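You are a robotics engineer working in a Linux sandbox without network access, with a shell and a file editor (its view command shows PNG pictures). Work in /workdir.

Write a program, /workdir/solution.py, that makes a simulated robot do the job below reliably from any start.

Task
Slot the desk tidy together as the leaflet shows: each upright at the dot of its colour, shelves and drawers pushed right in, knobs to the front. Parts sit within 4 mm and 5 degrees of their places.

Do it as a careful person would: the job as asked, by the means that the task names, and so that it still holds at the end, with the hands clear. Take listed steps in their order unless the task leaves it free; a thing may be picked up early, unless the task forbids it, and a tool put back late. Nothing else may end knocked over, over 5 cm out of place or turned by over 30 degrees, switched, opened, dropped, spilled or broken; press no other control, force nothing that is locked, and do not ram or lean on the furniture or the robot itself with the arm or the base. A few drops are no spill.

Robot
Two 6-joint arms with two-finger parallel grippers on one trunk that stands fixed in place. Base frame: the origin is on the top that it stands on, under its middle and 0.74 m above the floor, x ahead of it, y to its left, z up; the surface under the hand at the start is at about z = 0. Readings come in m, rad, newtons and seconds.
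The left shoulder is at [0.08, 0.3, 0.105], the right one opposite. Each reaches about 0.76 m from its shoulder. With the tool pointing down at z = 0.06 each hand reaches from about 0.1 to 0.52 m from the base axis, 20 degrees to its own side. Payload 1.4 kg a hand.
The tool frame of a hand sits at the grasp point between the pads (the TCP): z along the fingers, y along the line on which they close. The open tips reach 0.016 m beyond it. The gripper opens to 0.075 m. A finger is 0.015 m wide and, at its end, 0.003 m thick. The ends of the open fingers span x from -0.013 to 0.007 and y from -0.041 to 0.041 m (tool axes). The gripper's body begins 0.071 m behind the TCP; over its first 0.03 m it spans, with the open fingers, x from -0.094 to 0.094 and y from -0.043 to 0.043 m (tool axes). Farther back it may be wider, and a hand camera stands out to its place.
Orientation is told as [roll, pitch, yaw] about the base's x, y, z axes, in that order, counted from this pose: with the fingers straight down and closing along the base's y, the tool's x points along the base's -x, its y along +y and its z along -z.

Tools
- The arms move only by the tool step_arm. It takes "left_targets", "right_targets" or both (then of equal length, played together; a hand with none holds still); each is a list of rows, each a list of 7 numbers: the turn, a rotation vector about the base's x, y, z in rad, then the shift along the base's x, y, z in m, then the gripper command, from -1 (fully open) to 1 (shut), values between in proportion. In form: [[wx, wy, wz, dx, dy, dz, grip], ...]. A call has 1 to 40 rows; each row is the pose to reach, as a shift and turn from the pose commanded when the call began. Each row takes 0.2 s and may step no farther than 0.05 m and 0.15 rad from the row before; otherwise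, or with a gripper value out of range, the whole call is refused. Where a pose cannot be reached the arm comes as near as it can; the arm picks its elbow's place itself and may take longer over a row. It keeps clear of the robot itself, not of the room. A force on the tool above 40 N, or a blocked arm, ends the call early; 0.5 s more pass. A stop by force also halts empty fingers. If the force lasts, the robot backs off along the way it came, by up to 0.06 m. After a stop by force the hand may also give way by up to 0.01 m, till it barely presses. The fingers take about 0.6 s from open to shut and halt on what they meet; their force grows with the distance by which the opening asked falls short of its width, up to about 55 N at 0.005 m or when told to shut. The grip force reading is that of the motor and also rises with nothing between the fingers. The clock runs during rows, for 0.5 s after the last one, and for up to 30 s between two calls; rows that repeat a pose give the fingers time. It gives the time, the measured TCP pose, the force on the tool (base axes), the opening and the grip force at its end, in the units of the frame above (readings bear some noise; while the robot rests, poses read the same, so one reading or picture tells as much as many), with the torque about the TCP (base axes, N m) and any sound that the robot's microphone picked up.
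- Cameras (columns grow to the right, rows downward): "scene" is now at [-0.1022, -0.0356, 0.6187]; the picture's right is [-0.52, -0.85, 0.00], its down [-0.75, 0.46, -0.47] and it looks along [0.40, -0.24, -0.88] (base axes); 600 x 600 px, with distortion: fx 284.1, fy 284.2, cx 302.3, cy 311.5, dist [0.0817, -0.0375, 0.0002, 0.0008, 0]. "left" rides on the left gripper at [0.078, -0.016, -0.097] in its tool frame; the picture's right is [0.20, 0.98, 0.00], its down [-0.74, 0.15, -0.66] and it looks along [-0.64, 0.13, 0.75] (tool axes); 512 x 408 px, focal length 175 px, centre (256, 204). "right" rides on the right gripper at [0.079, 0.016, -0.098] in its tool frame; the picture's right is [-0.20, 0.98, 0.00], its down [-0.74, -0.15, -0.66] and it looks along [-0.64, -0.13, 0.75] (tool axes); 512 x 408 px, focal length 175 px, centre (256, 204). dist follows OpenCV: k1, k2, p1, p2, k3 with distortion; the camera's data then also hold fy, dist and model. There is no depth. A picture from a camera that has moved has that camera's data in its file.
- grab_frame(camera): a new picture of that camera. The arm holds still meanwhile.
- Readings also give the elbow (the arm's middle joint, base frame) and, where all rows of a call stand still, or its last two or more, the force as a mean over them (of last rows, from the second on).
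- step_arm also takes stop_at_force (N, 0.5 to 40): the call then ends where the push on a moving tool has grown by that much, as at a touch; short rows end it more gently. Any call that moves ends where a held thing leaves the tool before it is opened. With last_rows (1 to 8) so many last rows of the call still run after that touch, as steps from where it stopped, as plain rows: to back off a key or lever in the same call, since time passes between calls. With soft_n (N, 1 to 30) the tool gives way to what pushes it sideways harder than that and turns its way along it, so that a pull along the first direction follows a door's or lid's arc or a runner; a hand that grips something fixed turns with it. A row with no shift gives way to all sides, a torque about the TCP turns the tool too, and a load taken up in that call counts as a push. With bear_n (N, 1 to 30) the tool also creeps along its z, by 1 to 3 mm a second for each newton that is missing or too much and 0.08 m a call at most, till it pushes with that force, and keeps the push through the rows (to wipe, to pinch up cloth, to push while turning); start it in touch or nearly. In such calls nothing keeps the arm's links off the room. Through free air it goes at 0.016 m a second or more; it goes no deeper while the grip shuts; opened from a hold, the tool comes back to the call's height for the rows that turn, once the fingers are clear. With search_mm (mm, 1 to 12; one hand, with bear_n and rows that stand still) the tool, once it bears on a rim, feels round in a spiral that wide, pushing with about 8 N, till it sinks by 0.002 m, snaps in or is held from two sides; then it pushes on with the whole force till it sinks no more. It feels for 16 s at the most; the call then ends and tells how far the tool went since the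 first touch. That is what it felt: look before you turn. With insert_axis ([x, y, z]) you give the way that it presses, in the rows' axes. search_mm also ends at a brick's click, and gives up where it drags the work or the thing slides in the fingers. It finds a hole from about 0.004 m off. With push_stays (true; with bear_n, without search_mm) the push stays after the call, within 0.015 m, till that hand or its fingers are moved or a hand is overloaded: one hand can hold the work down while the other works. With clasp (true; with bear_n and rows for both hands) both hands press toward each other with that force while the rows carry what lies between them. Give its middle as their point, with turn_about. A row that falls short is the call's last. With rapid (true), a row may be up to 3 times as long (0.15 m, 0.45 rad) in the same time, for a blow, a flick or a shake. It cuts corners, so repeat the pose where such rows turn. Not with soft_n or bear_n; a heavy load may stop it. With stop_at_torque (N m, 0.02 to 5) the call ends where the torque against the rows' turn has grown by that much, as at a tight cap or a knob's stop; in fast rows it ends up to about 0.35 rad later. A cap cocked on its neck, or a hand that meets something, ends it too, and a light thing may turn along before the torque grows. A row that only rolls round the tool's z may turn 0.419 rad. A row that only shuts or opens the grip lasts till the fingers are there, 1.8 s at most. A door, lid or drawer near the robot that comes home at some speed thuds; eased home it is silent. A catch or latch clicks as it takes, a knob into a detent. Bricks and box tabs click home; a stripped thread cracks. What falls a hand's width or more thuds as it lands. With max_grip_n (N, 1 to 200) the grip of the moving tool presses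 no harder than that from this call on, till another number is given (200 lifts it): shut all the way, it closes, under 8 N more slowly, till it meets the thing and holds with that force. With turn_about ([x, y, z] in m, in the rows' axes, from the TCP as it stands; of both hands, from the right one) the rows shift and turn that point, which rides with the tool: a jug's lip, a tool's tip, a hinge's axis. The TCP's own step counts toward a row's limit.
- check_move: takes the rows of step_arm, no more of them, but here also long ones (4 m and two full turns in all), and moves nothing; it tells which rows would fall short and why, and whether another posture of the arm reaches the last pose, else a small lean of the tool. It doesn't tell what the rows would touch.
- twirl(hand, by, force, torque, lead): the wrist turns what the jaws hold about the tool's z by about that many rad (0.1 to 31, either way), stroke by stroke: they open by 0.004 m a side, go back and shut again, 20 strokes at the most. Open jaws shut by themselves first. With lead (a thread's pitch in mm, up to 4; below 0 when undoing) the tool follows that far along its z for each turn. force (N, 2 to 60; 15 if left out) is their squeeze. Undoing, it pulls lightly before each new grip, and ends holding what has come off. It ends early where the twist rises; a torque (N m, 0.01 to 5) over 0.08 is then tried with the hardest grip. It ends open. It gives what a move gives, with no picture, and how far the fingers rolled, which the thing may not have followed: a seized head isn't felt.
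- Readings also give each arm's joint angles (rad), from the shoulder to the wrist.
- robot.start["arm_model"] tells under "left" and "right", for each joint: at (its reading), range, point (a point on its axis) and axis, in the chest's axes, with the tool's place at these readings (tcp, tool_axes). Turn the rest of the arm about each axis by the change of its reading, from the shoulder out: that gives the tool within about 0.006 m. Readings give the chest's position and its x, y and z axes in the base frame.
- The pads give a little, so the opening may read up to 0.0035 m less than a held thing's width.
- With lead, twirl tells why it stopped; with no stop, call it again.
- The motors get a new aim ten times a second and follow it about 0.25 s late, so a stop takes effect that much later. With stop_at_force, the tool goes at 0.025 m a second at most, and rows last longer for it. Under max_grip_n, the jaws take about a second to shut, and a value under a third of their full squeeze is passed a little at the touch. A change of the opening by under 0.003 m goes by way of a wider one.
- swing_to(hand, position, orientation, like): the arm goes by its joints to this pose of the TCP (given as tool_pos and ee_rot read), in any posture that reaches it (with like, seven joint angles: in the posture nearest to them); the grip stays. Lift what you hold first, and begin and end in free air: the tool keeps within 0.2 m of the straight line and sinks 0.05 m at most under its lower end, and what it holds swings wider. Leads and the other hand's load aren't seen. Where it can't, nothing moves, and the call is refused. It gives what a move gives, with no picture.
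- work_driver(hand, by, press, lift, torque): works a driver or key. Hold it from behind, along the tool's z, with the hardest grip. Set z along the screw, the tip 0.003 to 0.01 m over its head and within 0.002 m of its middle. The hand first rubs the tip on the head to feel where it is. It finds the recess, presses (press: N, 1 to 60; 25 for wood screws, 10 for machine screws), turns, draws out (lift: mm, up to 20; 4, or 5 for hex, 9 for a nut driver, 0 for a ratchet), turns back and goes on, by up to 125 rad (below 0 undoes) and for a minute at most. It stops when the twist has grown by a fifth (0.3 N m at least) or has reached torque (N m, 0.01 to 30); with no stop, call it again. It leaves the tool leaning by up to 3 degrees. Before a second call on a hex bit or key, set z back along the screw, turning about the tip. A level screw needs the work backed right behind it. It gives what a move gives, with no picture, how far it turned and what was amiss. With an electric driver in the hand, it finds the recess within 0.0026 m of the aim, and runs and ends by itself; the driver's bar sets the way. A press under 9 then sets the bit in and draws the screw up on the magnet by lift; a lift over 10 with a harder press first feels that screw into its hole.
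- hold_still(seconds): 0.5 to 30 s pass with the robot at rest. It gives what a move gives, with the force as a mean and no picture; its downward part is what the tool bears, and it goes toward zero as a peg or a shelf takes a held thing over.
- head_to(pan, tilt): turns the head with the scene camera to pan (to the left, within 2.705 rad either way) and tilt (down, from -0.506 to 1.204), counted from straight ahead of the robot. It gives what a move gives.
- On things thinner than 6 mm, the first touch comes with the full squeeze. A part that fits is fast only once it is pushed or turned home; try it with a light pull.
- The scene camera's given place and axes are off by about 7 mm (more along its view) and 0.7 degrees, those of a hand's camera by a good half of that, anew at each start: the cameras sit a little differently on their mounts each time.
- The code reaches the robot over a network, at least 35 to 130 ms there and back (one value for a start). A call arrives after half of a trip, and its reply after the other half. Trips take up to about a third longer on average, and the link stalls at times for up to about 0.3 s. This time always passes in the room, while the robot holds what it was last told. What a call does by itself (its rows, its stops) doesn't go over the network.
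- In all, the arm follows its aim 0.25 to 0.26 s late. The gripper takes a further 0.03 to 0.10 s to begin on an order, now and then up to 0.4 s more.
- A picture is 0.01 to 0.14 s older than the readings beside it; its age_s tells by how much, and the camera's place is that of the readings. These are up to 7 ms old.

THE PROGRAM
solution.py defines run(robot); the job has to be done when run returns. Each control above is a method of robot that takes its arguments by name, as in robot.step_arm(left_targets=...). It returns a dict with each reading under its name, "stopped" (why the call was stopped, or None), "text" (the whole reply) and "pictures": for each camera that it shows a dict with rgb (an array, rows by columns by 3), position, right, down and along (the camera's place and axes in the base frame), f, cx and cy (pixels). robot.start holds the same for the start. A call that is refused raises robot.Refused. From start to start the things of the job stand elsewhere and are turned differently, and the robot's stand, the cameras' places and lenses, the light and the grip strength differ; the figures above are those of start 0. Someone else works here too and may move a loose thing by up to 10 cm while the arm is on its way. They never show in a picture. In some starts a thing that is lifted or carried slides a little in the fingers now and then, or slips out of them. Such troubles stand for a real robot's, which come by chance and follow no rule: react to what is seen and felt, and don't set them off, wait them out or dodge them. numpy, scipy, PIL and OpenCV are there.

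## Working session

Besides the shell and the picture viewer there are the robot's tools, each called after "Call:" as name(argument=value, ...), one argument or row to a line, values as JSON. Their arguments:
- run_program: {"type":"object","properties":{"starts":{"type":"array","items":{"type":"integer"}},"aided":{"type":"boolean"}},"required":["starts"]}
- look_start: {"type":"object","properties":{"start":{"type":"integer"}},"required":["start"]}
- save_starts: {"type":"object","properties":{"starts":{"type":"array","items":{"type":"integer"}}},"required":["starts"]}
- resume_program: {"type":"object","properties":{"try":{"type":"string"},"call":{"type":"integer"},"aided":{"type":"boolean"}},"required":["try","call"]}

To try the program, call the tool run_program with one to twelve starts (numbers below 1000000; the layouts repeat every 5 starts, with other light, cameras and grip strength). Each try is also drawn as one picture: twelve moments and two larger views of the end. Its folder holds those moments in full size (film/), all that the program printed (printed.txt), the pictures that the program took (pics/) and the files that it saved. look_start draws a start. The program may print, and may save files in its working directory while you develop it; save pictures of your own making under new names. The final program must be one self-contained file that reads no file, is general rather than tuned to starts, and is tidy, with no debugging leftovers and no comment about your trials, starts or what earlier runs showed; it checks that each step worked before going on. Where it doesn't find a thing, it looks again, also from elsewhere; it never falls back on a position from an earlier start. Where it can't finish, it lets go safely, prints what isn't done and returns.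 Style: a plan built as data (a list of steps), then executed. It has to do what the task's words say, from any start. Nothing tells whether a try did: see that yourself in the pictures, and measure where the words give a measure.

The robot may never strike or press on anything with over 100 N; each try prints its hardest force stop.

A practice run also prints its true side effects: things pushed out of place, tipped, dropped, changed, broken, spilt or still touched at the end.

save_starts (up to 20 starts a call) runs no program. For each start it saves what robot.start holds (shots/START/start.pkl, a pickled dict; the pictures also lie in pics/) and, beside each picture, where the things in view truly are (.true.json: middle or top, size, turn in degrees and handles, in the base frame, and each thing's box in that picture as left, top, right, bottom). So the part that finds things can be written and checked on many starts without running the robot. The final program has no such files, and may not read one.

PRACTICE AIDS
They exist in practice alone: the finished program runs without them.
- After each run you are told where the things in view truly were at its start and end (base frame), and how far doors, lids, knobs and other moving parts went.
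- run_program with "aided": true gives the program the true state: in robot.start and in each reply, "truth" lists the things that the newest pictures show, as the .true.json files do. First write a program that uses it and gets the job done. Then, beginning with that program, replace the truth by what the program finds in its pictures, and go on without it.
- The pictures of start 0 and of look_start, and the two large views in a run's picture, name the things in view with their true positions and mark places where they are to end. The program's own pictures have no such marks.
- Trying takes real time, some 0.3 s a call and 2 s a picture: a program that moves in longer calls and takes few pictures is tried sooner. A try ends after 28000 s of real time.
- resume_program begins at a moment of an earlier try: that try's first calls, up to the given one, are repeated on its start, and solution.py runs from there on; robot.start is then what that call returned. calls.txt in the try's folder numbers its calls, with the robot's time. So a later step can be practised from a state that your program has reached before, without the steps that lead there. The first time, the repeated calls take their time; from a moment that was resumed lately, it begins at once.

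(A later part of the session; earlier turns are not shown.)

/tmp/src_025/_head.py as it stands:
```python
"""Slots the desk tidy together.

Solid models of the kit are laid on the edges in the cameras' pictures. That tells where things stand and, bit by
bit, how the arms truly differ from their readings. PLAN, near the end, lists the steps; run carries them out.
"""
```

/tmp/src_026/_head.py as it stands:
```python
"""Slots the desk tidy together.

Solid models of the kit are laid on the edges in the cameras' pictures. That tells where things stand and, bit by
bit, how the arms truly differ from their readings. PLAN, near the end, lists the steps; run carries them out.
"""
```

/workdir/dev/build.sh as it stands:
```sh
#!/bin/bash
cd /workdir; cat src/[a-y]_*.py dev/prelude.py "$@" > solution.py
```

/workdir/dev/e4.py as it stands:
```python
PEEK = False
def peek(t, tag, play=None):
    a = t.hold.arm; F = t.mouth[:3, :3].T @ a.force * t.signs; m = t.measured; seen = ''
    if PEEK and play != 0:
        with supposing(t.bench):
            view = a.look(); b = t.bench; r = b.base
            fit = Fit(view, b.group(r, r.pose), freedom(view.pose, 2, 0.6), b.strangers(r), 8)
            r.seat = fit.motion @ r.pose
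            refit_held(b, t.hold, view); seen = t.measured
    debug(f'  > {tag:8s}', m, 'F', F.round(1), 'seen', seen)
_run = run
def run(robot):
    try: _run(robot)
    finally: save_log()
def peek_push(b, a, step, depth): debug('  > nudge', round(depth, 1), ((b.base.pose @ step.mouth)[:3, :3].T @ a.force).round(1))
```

```bash
cd /workdir; cp -r src /tmp/src_027; ls src dev; wc -l src/*.py; cat dev/stubs.sh; cat dev/final.py
```

```text
dev:
build.sh
c1.py
c10.py
c11.py
c2.py
c3.py
c4.py
c5.py
c6.py
c7.py
c8.py
c9.py
chk.py
d007.pkl
d1.py
d2.py
d2.sh
d3.py
d4.py
debug.txt
dry.py
e1.py
e2.py
e3.py
e4.py
e5.py
e6.py
ed.py
f1.py
f2.py
final.py
g1.py
g2.py
g3.py
g4.py
g5.py
holds.sh
k1.py
k2.py
k3.py
k4.py
kin0.py
l.sh
lib.py
log.pkl
m1.py
m10.py
m11.py
m12.py
m13.py
m14.py
m15.py
m16.py
m17.py
m18.py
m19.py
m2.py
m20.py
m21.py
m22.py
m3.py
m4.py
m5.py
m6.py
m7.py
m8.py
m9.py
many.sh
mode.py
mont.py
mounts.pkl
o.sh
one.py
p1.py
p_tmp.py
phys.py
prelude.py
pv.py
r1.py
r2.py
r3.py
r4.py
r5.py
r6.py
r7.py
rnd.sh
rs.sh
s1.py
s2.py
s3.py
s4.py
sl.py
sq.sh
src_old
stub.py
stubs.sh
sum.sh
t1.py
t2.py
t3.py
t4.py
t5.py
t6.py
t7.py
t8.py
t9.py
tl.sh
tr.py
trace.pkl
v1.py
v2.py
v3.py
v4.py
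x1.py
x2.py
x3.py
x4.py
xbase.py
zoom.py

src:
_head.py
a_geom.py
b_shape.py
c_parts.py
d_vision.py
e_kin.py
f_room.py
g_arm.py
h_bench.py
i_survey.py
j_kinds.py
k_choose.py
l_handle.py
m_tuck.py
n_run.py
     6 src/_head.py
   126 src/a_geom.py
   210 src/b_shape.py
    94 src/c_parts.py
   427 src/d_vision.py
   120 src/e_kin.py
   204 src/f_room.py
   206 src/g_arm.py
   305 src/h_bench.py
   101 src/i_survey.py
   171 src/j_kinds.py
   353 src/k_choose.py
   193 src/l_handle.py
   319 src/m_tuck.py
    89 src/n_run.py
  2924 total
#!/bin/bash
cd /workdir/dev
echo "${STARTS:-0 6 2 3 4}" | tr ' ' '\n' | OMP_NUM_THREADS=1 OPENBLAS_NUM_THREADS=1 xargs -P2 -I{} sh -c "python3 stub.py {} $* > /tmp/s{}.txt 2>&1"
for n in ${STARTS:-0 6 2 3 4}; do echo "--- $n: poses tried $(grep -c 'base pose' /tmp/s$n.txt)"; grep "base pose" /tmp/s$n.txt | tail -1 | cut -c1-170; grep -E "Stopped|cpu|Error|File|together|route failed" /tmp/s$n.txt | cut -c1-150 | tail -5; done
"""Builds the tidy solution.py out of src/, without the development calls."""
import ast, glob, re, sys
text = "".join(open(f).read() for f in sorted(glob.glob('/workdir/src/[a-y]_*.py')))
text = open('/workdir/src/_head.py').read() + text
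lines = text.split('\n')
drop = set()
for node in ast.walk(ast.parse(text)):
    if isinstance(node, ast.Expr) and isinstance(node.value, ast.Call) and getattr(node.value.func, 'id', '') in ('debug', 'keep', 'trace', 'peek', 'peek_push'):
        drop |= set(range(node.lineno - 1, node.end_lineno))
text = '\n'.join(l for k, l in enumerate(lines) if k not in drop)
text = re.sub(r'\n+# ------------------------------------------------------------(-+)', lambda m: '\n\n\n# ' + '-' * 60 + m.group(1), text)
text = text.rstrip() + '\n'
tree = ast.parse(text)
out = sys.argv[1] if len(sys.argv) > 1 else '/workdir/solution.py'
open(out, 'w').write(text)
for word in ('debug', 'tw(', 'sys.', 'checkpoint', 'peek', 'pickle', 'open('):
    if word in text: print('LEFT', word)
names = [n.id for n in ast.walk(tree) if isinstance(n, ast.Name) and isinstance(n.ctx, ast.Load)] + [n.attr for n in ast.walk(tree) if isinstance(n, ast.Attribute) and isinstance(n.ctx, ast.Load)]
for n in ast.walk(tree):
    made = n.name if isinstance(n, (ast.FunctionDef, ast.ClassDef)) else n.id if isinstance(n, ast.Name) and isinstance(n.ctx, ast.Store) else n.attr if isinstance(n, ast.Attribute) and isinstance(n.ctx, ast.Store) else (n.asname or n.name) if isinstance(n, ast.alias) else None
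    if made and made not in names and not made.startswith('_') and made != 'run': print('unused', made, getattr(n, 'lineno', ''))
for f in ast.walk(tree):
    if isinstance(f, ast.FunctionDef):
        used = {n.id for n in ast.walk(f) if isinstance(n, ast.Name) and isinstance(n.ctx, ast.Load)}
        for n in ast.walk(f):
            if isinstance(n, ast.Name) and isinstance(n.ctx, ast.Store) and n.id not in used and n.id != '_': print('unused local', f.name, n.id)
L = text.split('\n')
print(len(L), 'lines;', sum(len(l) > 120 for l in L), 'longer than 120')
```

```bash
cd /workdir; dev/build.sh dev/e4.py; time dev/stubs.sh; python3 dev/final.py /tmp/final_try.py
```

```text
--- 0: poses tried 2
  32.4 base pose [ 310.   -371.22   -0.     -0.     -0.   -172.5 ] 0.011 [0.23 0.23 0.23 0.25 0.16 0.22 0.23 0.25 0.21 0.16 0.25 0.09 0.09]
The desk tidy is together.
cpu 30.8123300075531 sim 1121.6000000000013 looks 149 calls 413
--- 6: poses tried 1
  41.0 base pose [340.    89.84  -0.     0.     0.   -75.  ] 0.011 [0.17 0.12 0.23 0.23 0.23 0.16 0.14 0.16 0.16 0.15 0.11 0.2  0.25]
The desk tidy is together.
cpu 29.15222716331482 sim 1245.4000000000015 looks 154 calls 441
--- 2: poses tried 1
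  42.0 base pose [370.    87.84  -0.     0.     0.   -90.  ] 0.032 [0.12 0.14 0.15 0.23 0.23 0.09 0.13 0.21 0.21 0.21 0.08 0.11 0.22]
The desk tidy is together.
cpu 25.953237295150757 sim 1118.6000000000026 looks 159 calls 425
--- 3: poses tried 1
  41.8 base pose [385.    96.89  -0.     0.     0.   -90.  ] 0.017 [0.1  0.1  0.1  0.23 0.23 0.1  0.12 0.25 0.25 0.25 0.16 0.16 0.25]
The desk tidy is together.
cpu 27.229106664657593 sim 1160.800000000002 looks 159 calls 434
--- 4: poses tried 1
  43.4 base pose [370.   -30.87  -0.     0.     0.   -90.  ] 0.016 [0.13 0.23 0.11 0.24 0.22 0.13 0.24 0.25 0.25 0.25 0.13 0.25 0.25]
The desk tidy is together.
cpu 32.27101802825928 sim 1278.0000000000027 looks 154 calls 433
2875 lines; 0 longer than 120
real	1m28.390s
user	2m24.664s
sys	0m1.397s
```

```bash
cd /workdir; wc -c /tmp/final_try.py; sed -n 1,440p /tmp/final_try.py
```

```text
137719 /tmp/final_try.py
"""Slots the desk tidy together.

Solid models of the kit are laid on the edges in the cameras' pictures. That tells where things stand and, bit by
bit, how the arms truly differ from their readings. PLAN, near the end, lists the steps; run carries them out.
"""

from contextlib import contextmanager, suppress
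from dataclasses import dataclass, replace
from functools import cache, cached_property, partial
from itertools import cycle, islice, permutations, product
from operator import itemgetter

import cv2
import numpy as np
from scipy.spatial import ConvexHull
from scipy.spatial.transform import Rotation

MM = 0.001
DEG = np.pi / 180
HANDS = ("left", "right")
X, Y, Z = np.eye(3)


# ---------------------------------------------------------------- poses

def turn(vector):
    """Rotation matrix of a rotation vector."""
    return cv2.Rodrigues(np.array(vector, float))[0]


def turn_vector(matrix):
    """Rotation vector of a rotation matrix."""
    return Rotation.from_matrix(matrix[:3, :3]).as_rotvec()


def frame(rotation=None, origin=(0, 0, 0)):
    pose = np.eye(4)
    if rotation is not None:
        pose[:3, :3] = rotation
    pose[:3, 3] = origin
    return pose


def frames(rotations, origins):
    """Many poses at once."""
    poses = np.tile(np.eye(4), (len(origins), 1, 1))
    poses[:, :3, :3], poses[:, :3, 3] = rotations, origins
    return poses


def shift(x=0.0, y=0.0, z=0.0):
    return frame(None, (x, y, z))


def spin(x=0.0, y=0.0, z=0.0):
    return frame(turn((x, y, z)))


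def inverse(pose):
    return frame(pose[:3, :3].T, -pose[:3, :3].T @ pose[:3, 3])


def apply(pose, points):
    return np.asarray(points) @ pose[:3, :3].T + pose[:3, 3]


def apply_each(poses, points):
    """The points under each of many poses."""
    return points @ poses[:, :3, :3].transpose(0, 2, 1) + poses[:, None, :3, 3]


def twist_pose(twist):
    """Pose of six numbers: shift, then rotation vector."""
    return frame(turn(twist[3:]), twist[:3])


def pose_twist(pose):
    return np.r_[pose[:3, 3], turn_vector(pose)]


def at(x=0.0, y=0.0, z=0.0):
    """A shift given in mm."""
    return shift(x * MM, y * MM, z * MM)


def on_table(x, y, yaw):
    return frame(turn((0, 0, yaw)), (x, y, 0))


def heading(pose):
    return np.arctan2(pose[1, 0], pose[0, 0])


def flattened(pose):
    return on_table(*pose[:2, 3], heading(pose))


def turn_between(first, last):
    return norm(turn_vector(inverse(first) @ last))


def apart(first, last):
    """How far two poses are from each other, with a turn counted as the way of a point 0.1 m out."""
    return norm(last[:3, 3] - first[:3, 3]) + 0.1 * turn_between(first, last)


def between(first, last, share):
    """The pose a share of the way along the straight line from first to last."""
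    rotation = turn(share * turn_vector(last[:3, :3] @ first[:3, :3].T)) @ first[:3, :3]
    return frame(rotation, first[:3, 3] + share * (last[:3, 3] - first[:3, 3]))


def grid(*axes):
    """All combinations of the values of some axes, one to a row."""
    return np.stack(np.meshgrid(*axes, indexing="ij"), axis=-1).reshape(-1, len(axes))


def best_first(options):
    """Options that each begin with a score: sorted by it, and without it."""
    return [option[1:] for option in sorted(options, key=lambda option: -option[0])]


def norm(vectors):
    return np.linalg.norm(vectors, axis=-1)


def cross(a, b):
    return np.stack([a[..., 1] * b[..., 2] - a[..., 2] * b[..., 1],
                     a[..., 2] * b[..., 0] - a[..., 0] * b[..., 2],
                     a[..., 0] * b[..., 1] - a[..., 1] * b[..., 0]], axis=-1)


# ---------------------------------------------------------------- solid models

PAINTS = {
    "white": (200, 200, 198), "table": (132, 97, 67), "pine": (170, 142, 98), "board": (83, 130, 160),
    "red": (192, 80, 77), "yellow": (205, 172, 77), "green": (82, 146, 94), "blue": (70, 100, 166),
    "pink": (185, 114, 128), "mint": (116, 160, 120), "purple": (130, 110, 162), "black": (35, 35, 35)}
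PAINT_INDEX = {name: index for index, name in enumerate(PAINTS)}
PAINT_RGB = np.array(list(PAINTS.values()), float)


class Prism:
    """An outline (mm) drawn out along one axis; the outline's coordinates are the other two axes."""

    def __init__(self, outline, axis, low, high, paint="white"):
        outline = np.array(outline, float) * MM
        following = np.roll(outline, -1, axis=0)
        if np.sum(outline[:, 0] * following[:, 1] - outline[:, 1] * following[:, 0]) < 0:
            outline = outline[::-1]
        self.corner = outline
        self.side = np.roll(outline, -1, axis=0) - outline
        self.outward = self.side[:, ::-1] * (1, -1) / norm(self.side)[:, None]
        self.axis, self.plane = axis, [k for k in range(3) if k != axis]
        self.low, self.high = sorted((low * MM, high * MM))
        self.paint = PAINT_INDEX[paint]
        self.bounds = np.array([self.lift(outline.min(0), self.low), self.lift(outline.max(0), self.high)])

    def lift(self, flat, level):
        points = np.zeros(np.shape(flat)[:-1] + (3,))
        points[..., self.plane] = flat
        points[..., self.axis] = level
        return points

    def encloses(self, flat):
        above = flat[:, 1:] - self.corner[:, 1]
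        spans = (above < 0) != (above < self.side[:, 1])
        edge = self.corner[:, 0] + above * self.side[:, 0] / (self.side[:, 1] + 1e-12)
        return np.sum(spans & (flat[:, :1] < edge), axis=1) % 2 == 1

    def contains(self, points):
        level = points[:, self.axis]
        return (level > self.low) & (level < self.high) & self.encloses(points[:, self.plane])

    def cast(self, eye, rays):
        """Ray parameter of the first hit (inf for none) and the normal there."""
        reach, normal = np.full(len(rays), np.inf), np.zeros((len(rays), 3))
        slabs = (self.bounds[:, None] - eye) / (rays + 1e-12)
        near = np.flatnonzero(np.maximum(slabs.min(0).max(1), 0) <= slabs.max(0).min(1))
        if len(near) == 0:
            return reach, normal
        flat, rise, start = rays[near][:, self.plane], rays[near, self.axis] + 1e-12, eye[self.plane]
        facing = flat @ self.outward.T
        t = np.sum((self.corner - start) * self.outward, axis=1) / np.minimum(facing, -1e-12)
        along = (t * (flat @ self.side.T) + np.sum((start - self.corner) * self.side, axis=1))
        level = eye[self.axis] + t * rise[:, None]
        t[(facing >= 0) | (t < 0) | (along < 0) | (along > np.sum(self.side ** 2, axis=1))
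          | (level < self.low) | (level > self.high)] = np.inf
        wall = t.min(1)
        cap = (np.where(rise > 0, self.low, self.high) - eye[self.axis]) / rise
        cap[(cap < 0) | ~self.encloses(start + cap[:, None] * flat)] = np.inf
        reach[near] = np.minimum(wall, cap)
        normal[near] = np.where((cap < wall)[:, None], self.lift(0 * flat, -np.sign(rise)),
                                self.lift(self.outward[t.argmin(1)], 0))
        return reach, normal

    def inner_points(self):
        return self.lift(0.6 * self.corner + 0.4 * self.corner.mean(0), (self.low + self.high) / 2)

    def edges(self):
        for level in (self.low, self.high):
            yield from zip(self.lift(self.corner, level), self.lift(self.corner + self.side, level))
        sharp = self.corner[np.sum(self.outward * np.roll(self.outward, 1, axis=0), axis=1) < 0.8]
        yield from zip(self.lift(sharp, self.low), self.lift(sharp, self.high))


def rectangle(u0, u1, v0, v1):
    return [(u0, v0), (u1, v0), (u1, v1), (u0, v1)]


def circle(u, v, radius, sides=12):
    angle = (np.arange(sides) + 0.5) * 2 * np.pi / sides
    radius = radius * 2 / (1 + np.cos(np.pi / sides))
    return np.c_[u + radius * np.cos(angle), v + radius * np.sin(angle)]


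def mirrored(half):
    """A whole outline from its right half."""
    return list(half) + [(-u, v) for u, v in reversed(half) if u]


def band(outline, axis, low, high):
    """The piece of an outline that lies between two levels of one coordinate."""
    outline = list(np.array(outline, float))
    for level, sign in ((low, 1), (high, -1)):
        kept = []
        for first, last in zip(outline, outline[1:] + outline[:1]):
            a, b = sign * (first[axis] - level), sign * (last[axis] - level)
            kept += [first] * int(a >= 0) + ([first + (last - first) * a / (a - b)] if a * b < 0 else [])
        outline = kept
    return outline


def block(x0, x1, y0, y1, z0, z1, paint="white"):
    return Prism(rectangle(x0, x1, y0, y1), 2, z0, z1, paint)


def spot(outline, axis, level, paint):
    return Prism(outline, axis, level - 0.03, level + 0.03, paint)


class Hull:
    """The convex wrapping of some corners."""

    def __init__(self, corners):
        wrap = ConvexHull(corners)
        self.corners, self.facets = corners[wrap.vertices], corners[wrap.simplices]
        self.planes = np.unique(wrap.equations.round(5), axis=0)
        self.bounds = np.array([corners.min(0), corners.max(0)])

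    def distance(self, points):
        return (points @ self.planes[:, :3].T + self.planes[:, 3]).max(-1)

    @cache
    def dots(self, spacing):
        """The corners, and points strewn over the surface."""
        share = np.array([(i, j, 24 - i - j) for i in range(25) for j in range(25 - i)]) / 24
        points = np.r_[self.corners, (share @ self.facets).reshape(-1, 3)]
        first = np.unique(np.floor(points / spacing + 0.37), axis=0, return_index=True)[1]
        return points[np.union1d(first, np.arange(len(self.corners)))]

    def patches(self, count):
        """Points that each stand for an equal share of the surface, and the normals there."""
        normals = cross(self.facets[:, 1] - self.facets[:, 0], self.facets[:, 2] - self.facets[:, 0])
        chosen = np.searchsorted(np.cumsum(norm(normals)), (np.arange(count) + 0.5) / count * norm(normals).sum())
        u, v = np.outer((0.7549, 0.5698), np.arange(count)) % 1
        shares = np.c_[np.minimum(u, v), np.abs(u - v), 1 - np.maximum(u, v)]
        return np.einsum("nk,nkc->nc", shares, self.facets[chosen]), (normals / norm(normals)[:, None])[chosen]


class Shape:
    """Prisms and thin painted marks on them, with points strung along all their real edges."""

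    SPACING = 2.5 * MM

    def __init__(self, solids, marks=()):
        self.solids, self.prisms = list(solids), list(solids) + list(marks)
        points, tangents = self.string(edge for solid in self.solids for edge in solid.edges())
        real = self.is_crease(points, tangents)
        points, tangents = points[real], tangents[real]
        for mark in marks:
            level = (mark.low + mark.high) / 2
            rim = self.string(zip(mark.lift(mark.corner, level), mark.lift(mark.corner + mark.side, level)))
            points, tangents = np.r_[points, rim[0]], np.r_[tangents, rim[1]]
        unique = np.sort(np.unique(np.round(points / (0.6 * MM)), axis=0, return_index=True)[1])
        self.points, self.tangents = points[unique], tangents[unique]
        self.hull = Hull(np.concatenate([solid.lift(solid.corner, level) for solid in self.solids
                                         for level in (solid.low, solid.high)]))
        self.bounds, self.middle = self.hull.bounds, self.hull.bounds.mean(0)
        self.paint = self.solids[0].paint

    def string(self, edges):
        points, tangents = [], []
        for first, last in edges:
            length = norm(last - first)
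            count = max(1, round(length / self.SPACING))
            points.append(first + np.outer((np.arange(count) + 0.5) / count, last - first))
            tangents.append(np.tile((last - first) / length, (count, 1)))
        return np.concatenate(points), np.concatenate(tangents)

    def contains(self, points):
        return np.any([solid.contains(points) for solid in self.solids], axis=0)

    def flips(self, pose):
        """A pose, and those in which the shape is turned over in the same place."""
        return [pose @ shift(*self.middle) @ spin(*np.pi * axis) @ shift(*-self.middle) for axis in (0 * X, X, Y, Z)]

    def is_crease(self, points, tangents):
        first = cross(tangents, np.array([0.36, 0.48, 0.8]))
        first /= norm(first)[:, None]
        second = cross(tangents, first)
        filled = sum(self.contains(points + 0.1 * MM * (np.cos(angle) * first + np.sin(angle) * second))
                     .astype(int) for angle in (np.arange(12) + 0.3) * np.pi / 6)
        return (filled > 0) & (filled < 12) & (filled != 6)


class Wires(Shape):
    """Bare lines (mm) that hide nothing."""

    def __init__(self, lines):
        lines = [np.array(line, float) * MM for line in lines]
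        self.points, self.tangents = self.string(edge for line in lines for edge in zip(line, line[1:]))
        self.prisms, self.bounds = [], np.zeros((2, 3))


def cast(bodies, eye, rays):
    """First hits of rays on (shape, pose) pairs: ray parameter, normal, paint and the body's index."""
    reach, normal = np.full(len(rays), np.inf), np.zeros((len(rays), 3))
    paint, owner = np.full(len(rays), -1), np.full(len(rays), -1)
    for index, (shape, pose) in enumerate(bodies):
        local_eye, local = apply(inverse(pose), eye), rays @ pose[:3, :3]
        slabs = (shape.bounds[:, None] + [[[-MM]], [[MM]]] - local_eye) / (local + 1e-12)
        near = np.flatnonzero(np.maximum(slabs.min(0).max(1), 0) <= slabs.max(0).min(1))
        for prism in shape.prisms if len(near) else ():
            t, n = prism.cast(local_eye, local[near])
            closer = t < reach[near]
            hit = near[closer]
            reach[hit], normal[hit] = t[closer], n[closer] @ pose[:3, :3].T
            paint[hit], owner[hit] = prism.paint, index
    return reach, normal, paint, owner


# ---------------------------------------------------------------- the kit, in mm
# Each part's own frame is turned as it stands in the tidy: x to the right, y to the back, z up.

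SLOT_X = {"red": -96.5, "yellow": -36.5, "green": 36.5, "blue": 96.5}
SHELF_LEVELS = (57.5, 102.0)
PANEL_Y, RAIL_Y, BOARD_Y = -39.3, 25.0, 45.3


def base_shape():
    edges = [-111] + [x + side for x in SLOT_X.values() for side in (-4.75, 4.75)] + [111]
    solids = [block(-105, 105, -50, 50, 0, 5), block(-111, 111, -58, -36.2, 0, 20),
              block(-111, 111, 30.2, 42.1, 0, 20), block(-111, 111, 48.6, 58, 0, 20),
              block(-111, -80.2, 42.1, 48.6, 0, 20), block(80.2, 111, 42.1, 48.6, 0, 20)]
    solids += [block(left, right, -36.2, 30.2, 0, 20) for left, right in zip(edges[::2], edges[1::2])]
    return Shape(solids, [spot(circle(x, -52.6, 4.3), 2, 20, colour) for colour, x in SLOT_X.items()])


def upright_shape(colour, left, right):
    """left and right tell the grooves of each face: "panel", or the number of shelves."""
    profile = [(-36, 7), (-35, 6), (29, 6), (30, 7), (30, 20), (42, 20), (42, 148), (28.3, 148), (28.3, 134),
               (21.7, 134), (21.7, 148), (0, 148), (-16, 142.5), (-48, 117), (-48, 20), (-36, 20)]
    solids = [Prism(profile, 0, -1.5, 1.5)]
    for side, grooves in ((-1, left), (1, right)):
        if grooves == "panel":
            axis, cuts = 0, [PANEL_Y - 3.3, PANEL_Y + 3.3]
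        else:
            axis, cuts = 1, [level + rise for level in SHELF_LEVELS[:grooves] for rise in (0, 6.6)]
        cuts = [-200] + cuts + [200]
        solids += [Prism(band(profile, axis, low, high), 0, 1.5 * side, 4.5 * side)
                   for low, high in zip(cuts[::2], cuts[1::2])]
    marks = [spot(circle(3, 130, 8.5), 0, side, colour) for side in (-4.5, 4.5)]
    return Shape(solids, marks + [spot(rectangle(-3.8, 3.8, 0.5, 18), 2, 148, colour)])


def board_shape():
    return Shape([Prism(mirrored([(80, 6), (80, 20), (101, 20), (101, 124)]), 1, -3, 3, "board")])


def rail_shape():
    notch = [(-7.2, 0), (-4.8, 5), (-4.8, 14), (4.8, 14), (4.8, 5), (7.2, 0)]
    outline = [(SLOT_X[colour] + x, z) for colour in ("green", "blue") for x, z in notch]
    outline += [(111, 0), (111, 34), (105, 40)]
    outline += [(26 * np.cos(a), 41 + 26 * np.sin(a)) for a in np.linspace(-0.04, 1.4, 6)]
    ears = [spot(circle(x, 52.8, 4.8), 1, -3, "black") for x in (-15.2, 15.2)]
    return Shape([Prism(mirrored(outline), 1, -3, 3)], ears)


def panel_shape():
    outline = mirrored([(33, 0), (35, 2), (35, 74), (16, 74), (13.5, 68), (7.5, 63.3), (0, 62)])
    return Shape([Prism(outline, 1, -3, 3)], [spot(circle(0, 35, 20, 16), 1, -3, "yellow")])


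def shelf_shape():
    return Shape([Prism(mirrored([(26.5, -45), (28.5, -43), (28.5, 43), (26.5, 45)]), 2, 0, 6)])


def drawer_shape(paint):
    solids = [block(-24.5, 24.5, -44, 44, 0, 3, paint), Prism(circle(0, 18, 6.5, 10), 1, -56, -51),
              Prism(circle(0, 18, 3.5, 8), 1, -51, -44)]
    for side in (-1, 1):
        solids += [block(*sorted((21.5 * side, 24.5 * side)), -44, 44, 0, 35, paint),
                   block(-24.5, 24.5, *sorted((41 * side, 44 * side)), 0, 35, paint)]
    return Shape(solids)


def rest_shape():
    return Shape([block(-125, 125, y - 5, y + 5, 0, 14, "pine") for y in (-22, 22)])


# ---------------------------------------------------------------- the gripper, in mm in the tool's frame

def finger_lines(hand, opening):
    """The edges of the two fingers that stand out in the hand's own camera."""
    lines = []
    for near, (bend, top) in ((True, ((25.2, -53.8), -61.5)), (False, ((22.9, -48.5), -68))):
        outer = [(5.9, 2.7, 15), (5.9, 7.5, -11.7), (5.9, *bend), (5.9, bend[0], top)]
        outer += [(-24, bend[0], top)] * near
        side = -1 if near == (hand == "left") else 1
        lines += [[(x, side * (y + opening / MM / 2), z) for x, y, z in line]
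                  for line in (outer, [(-5.3, -0.5, 14.9), (-48.4, 2.1, -32.2)])]
    return lines


def gripper_lumps(opening):
    """Corners of convex lumps that together cover the fingers and the gripper's body."""
    cuts = [(-6, 0, 3, 16), (-30, 1, 7.6, -12), (-66, 3, 25, -50), (-90, 4, 25.5, -68)]
    lumps = []
    for side in (-1, 1):
        rings = [[(x, side * (y + opening / MM / 2), z) for x in (6, back) for y in (inner, outer)]
                 for back, inner, outer, z in cuts]
        lumps += [lower + upper for lower, upper in zip(rings, rings[1:])]
    lumps.append([(x, y, z) for x in (6, -94) for y in (-48, 48) for z in (-63, -100)])
    lumps.append([(x, y, z) for x in (-14, -74) for y in (-30, 30) for z in (-100, -165)])
    return np.array(lumps) * MM


# ---------------------------------------------------------------- pictures
```

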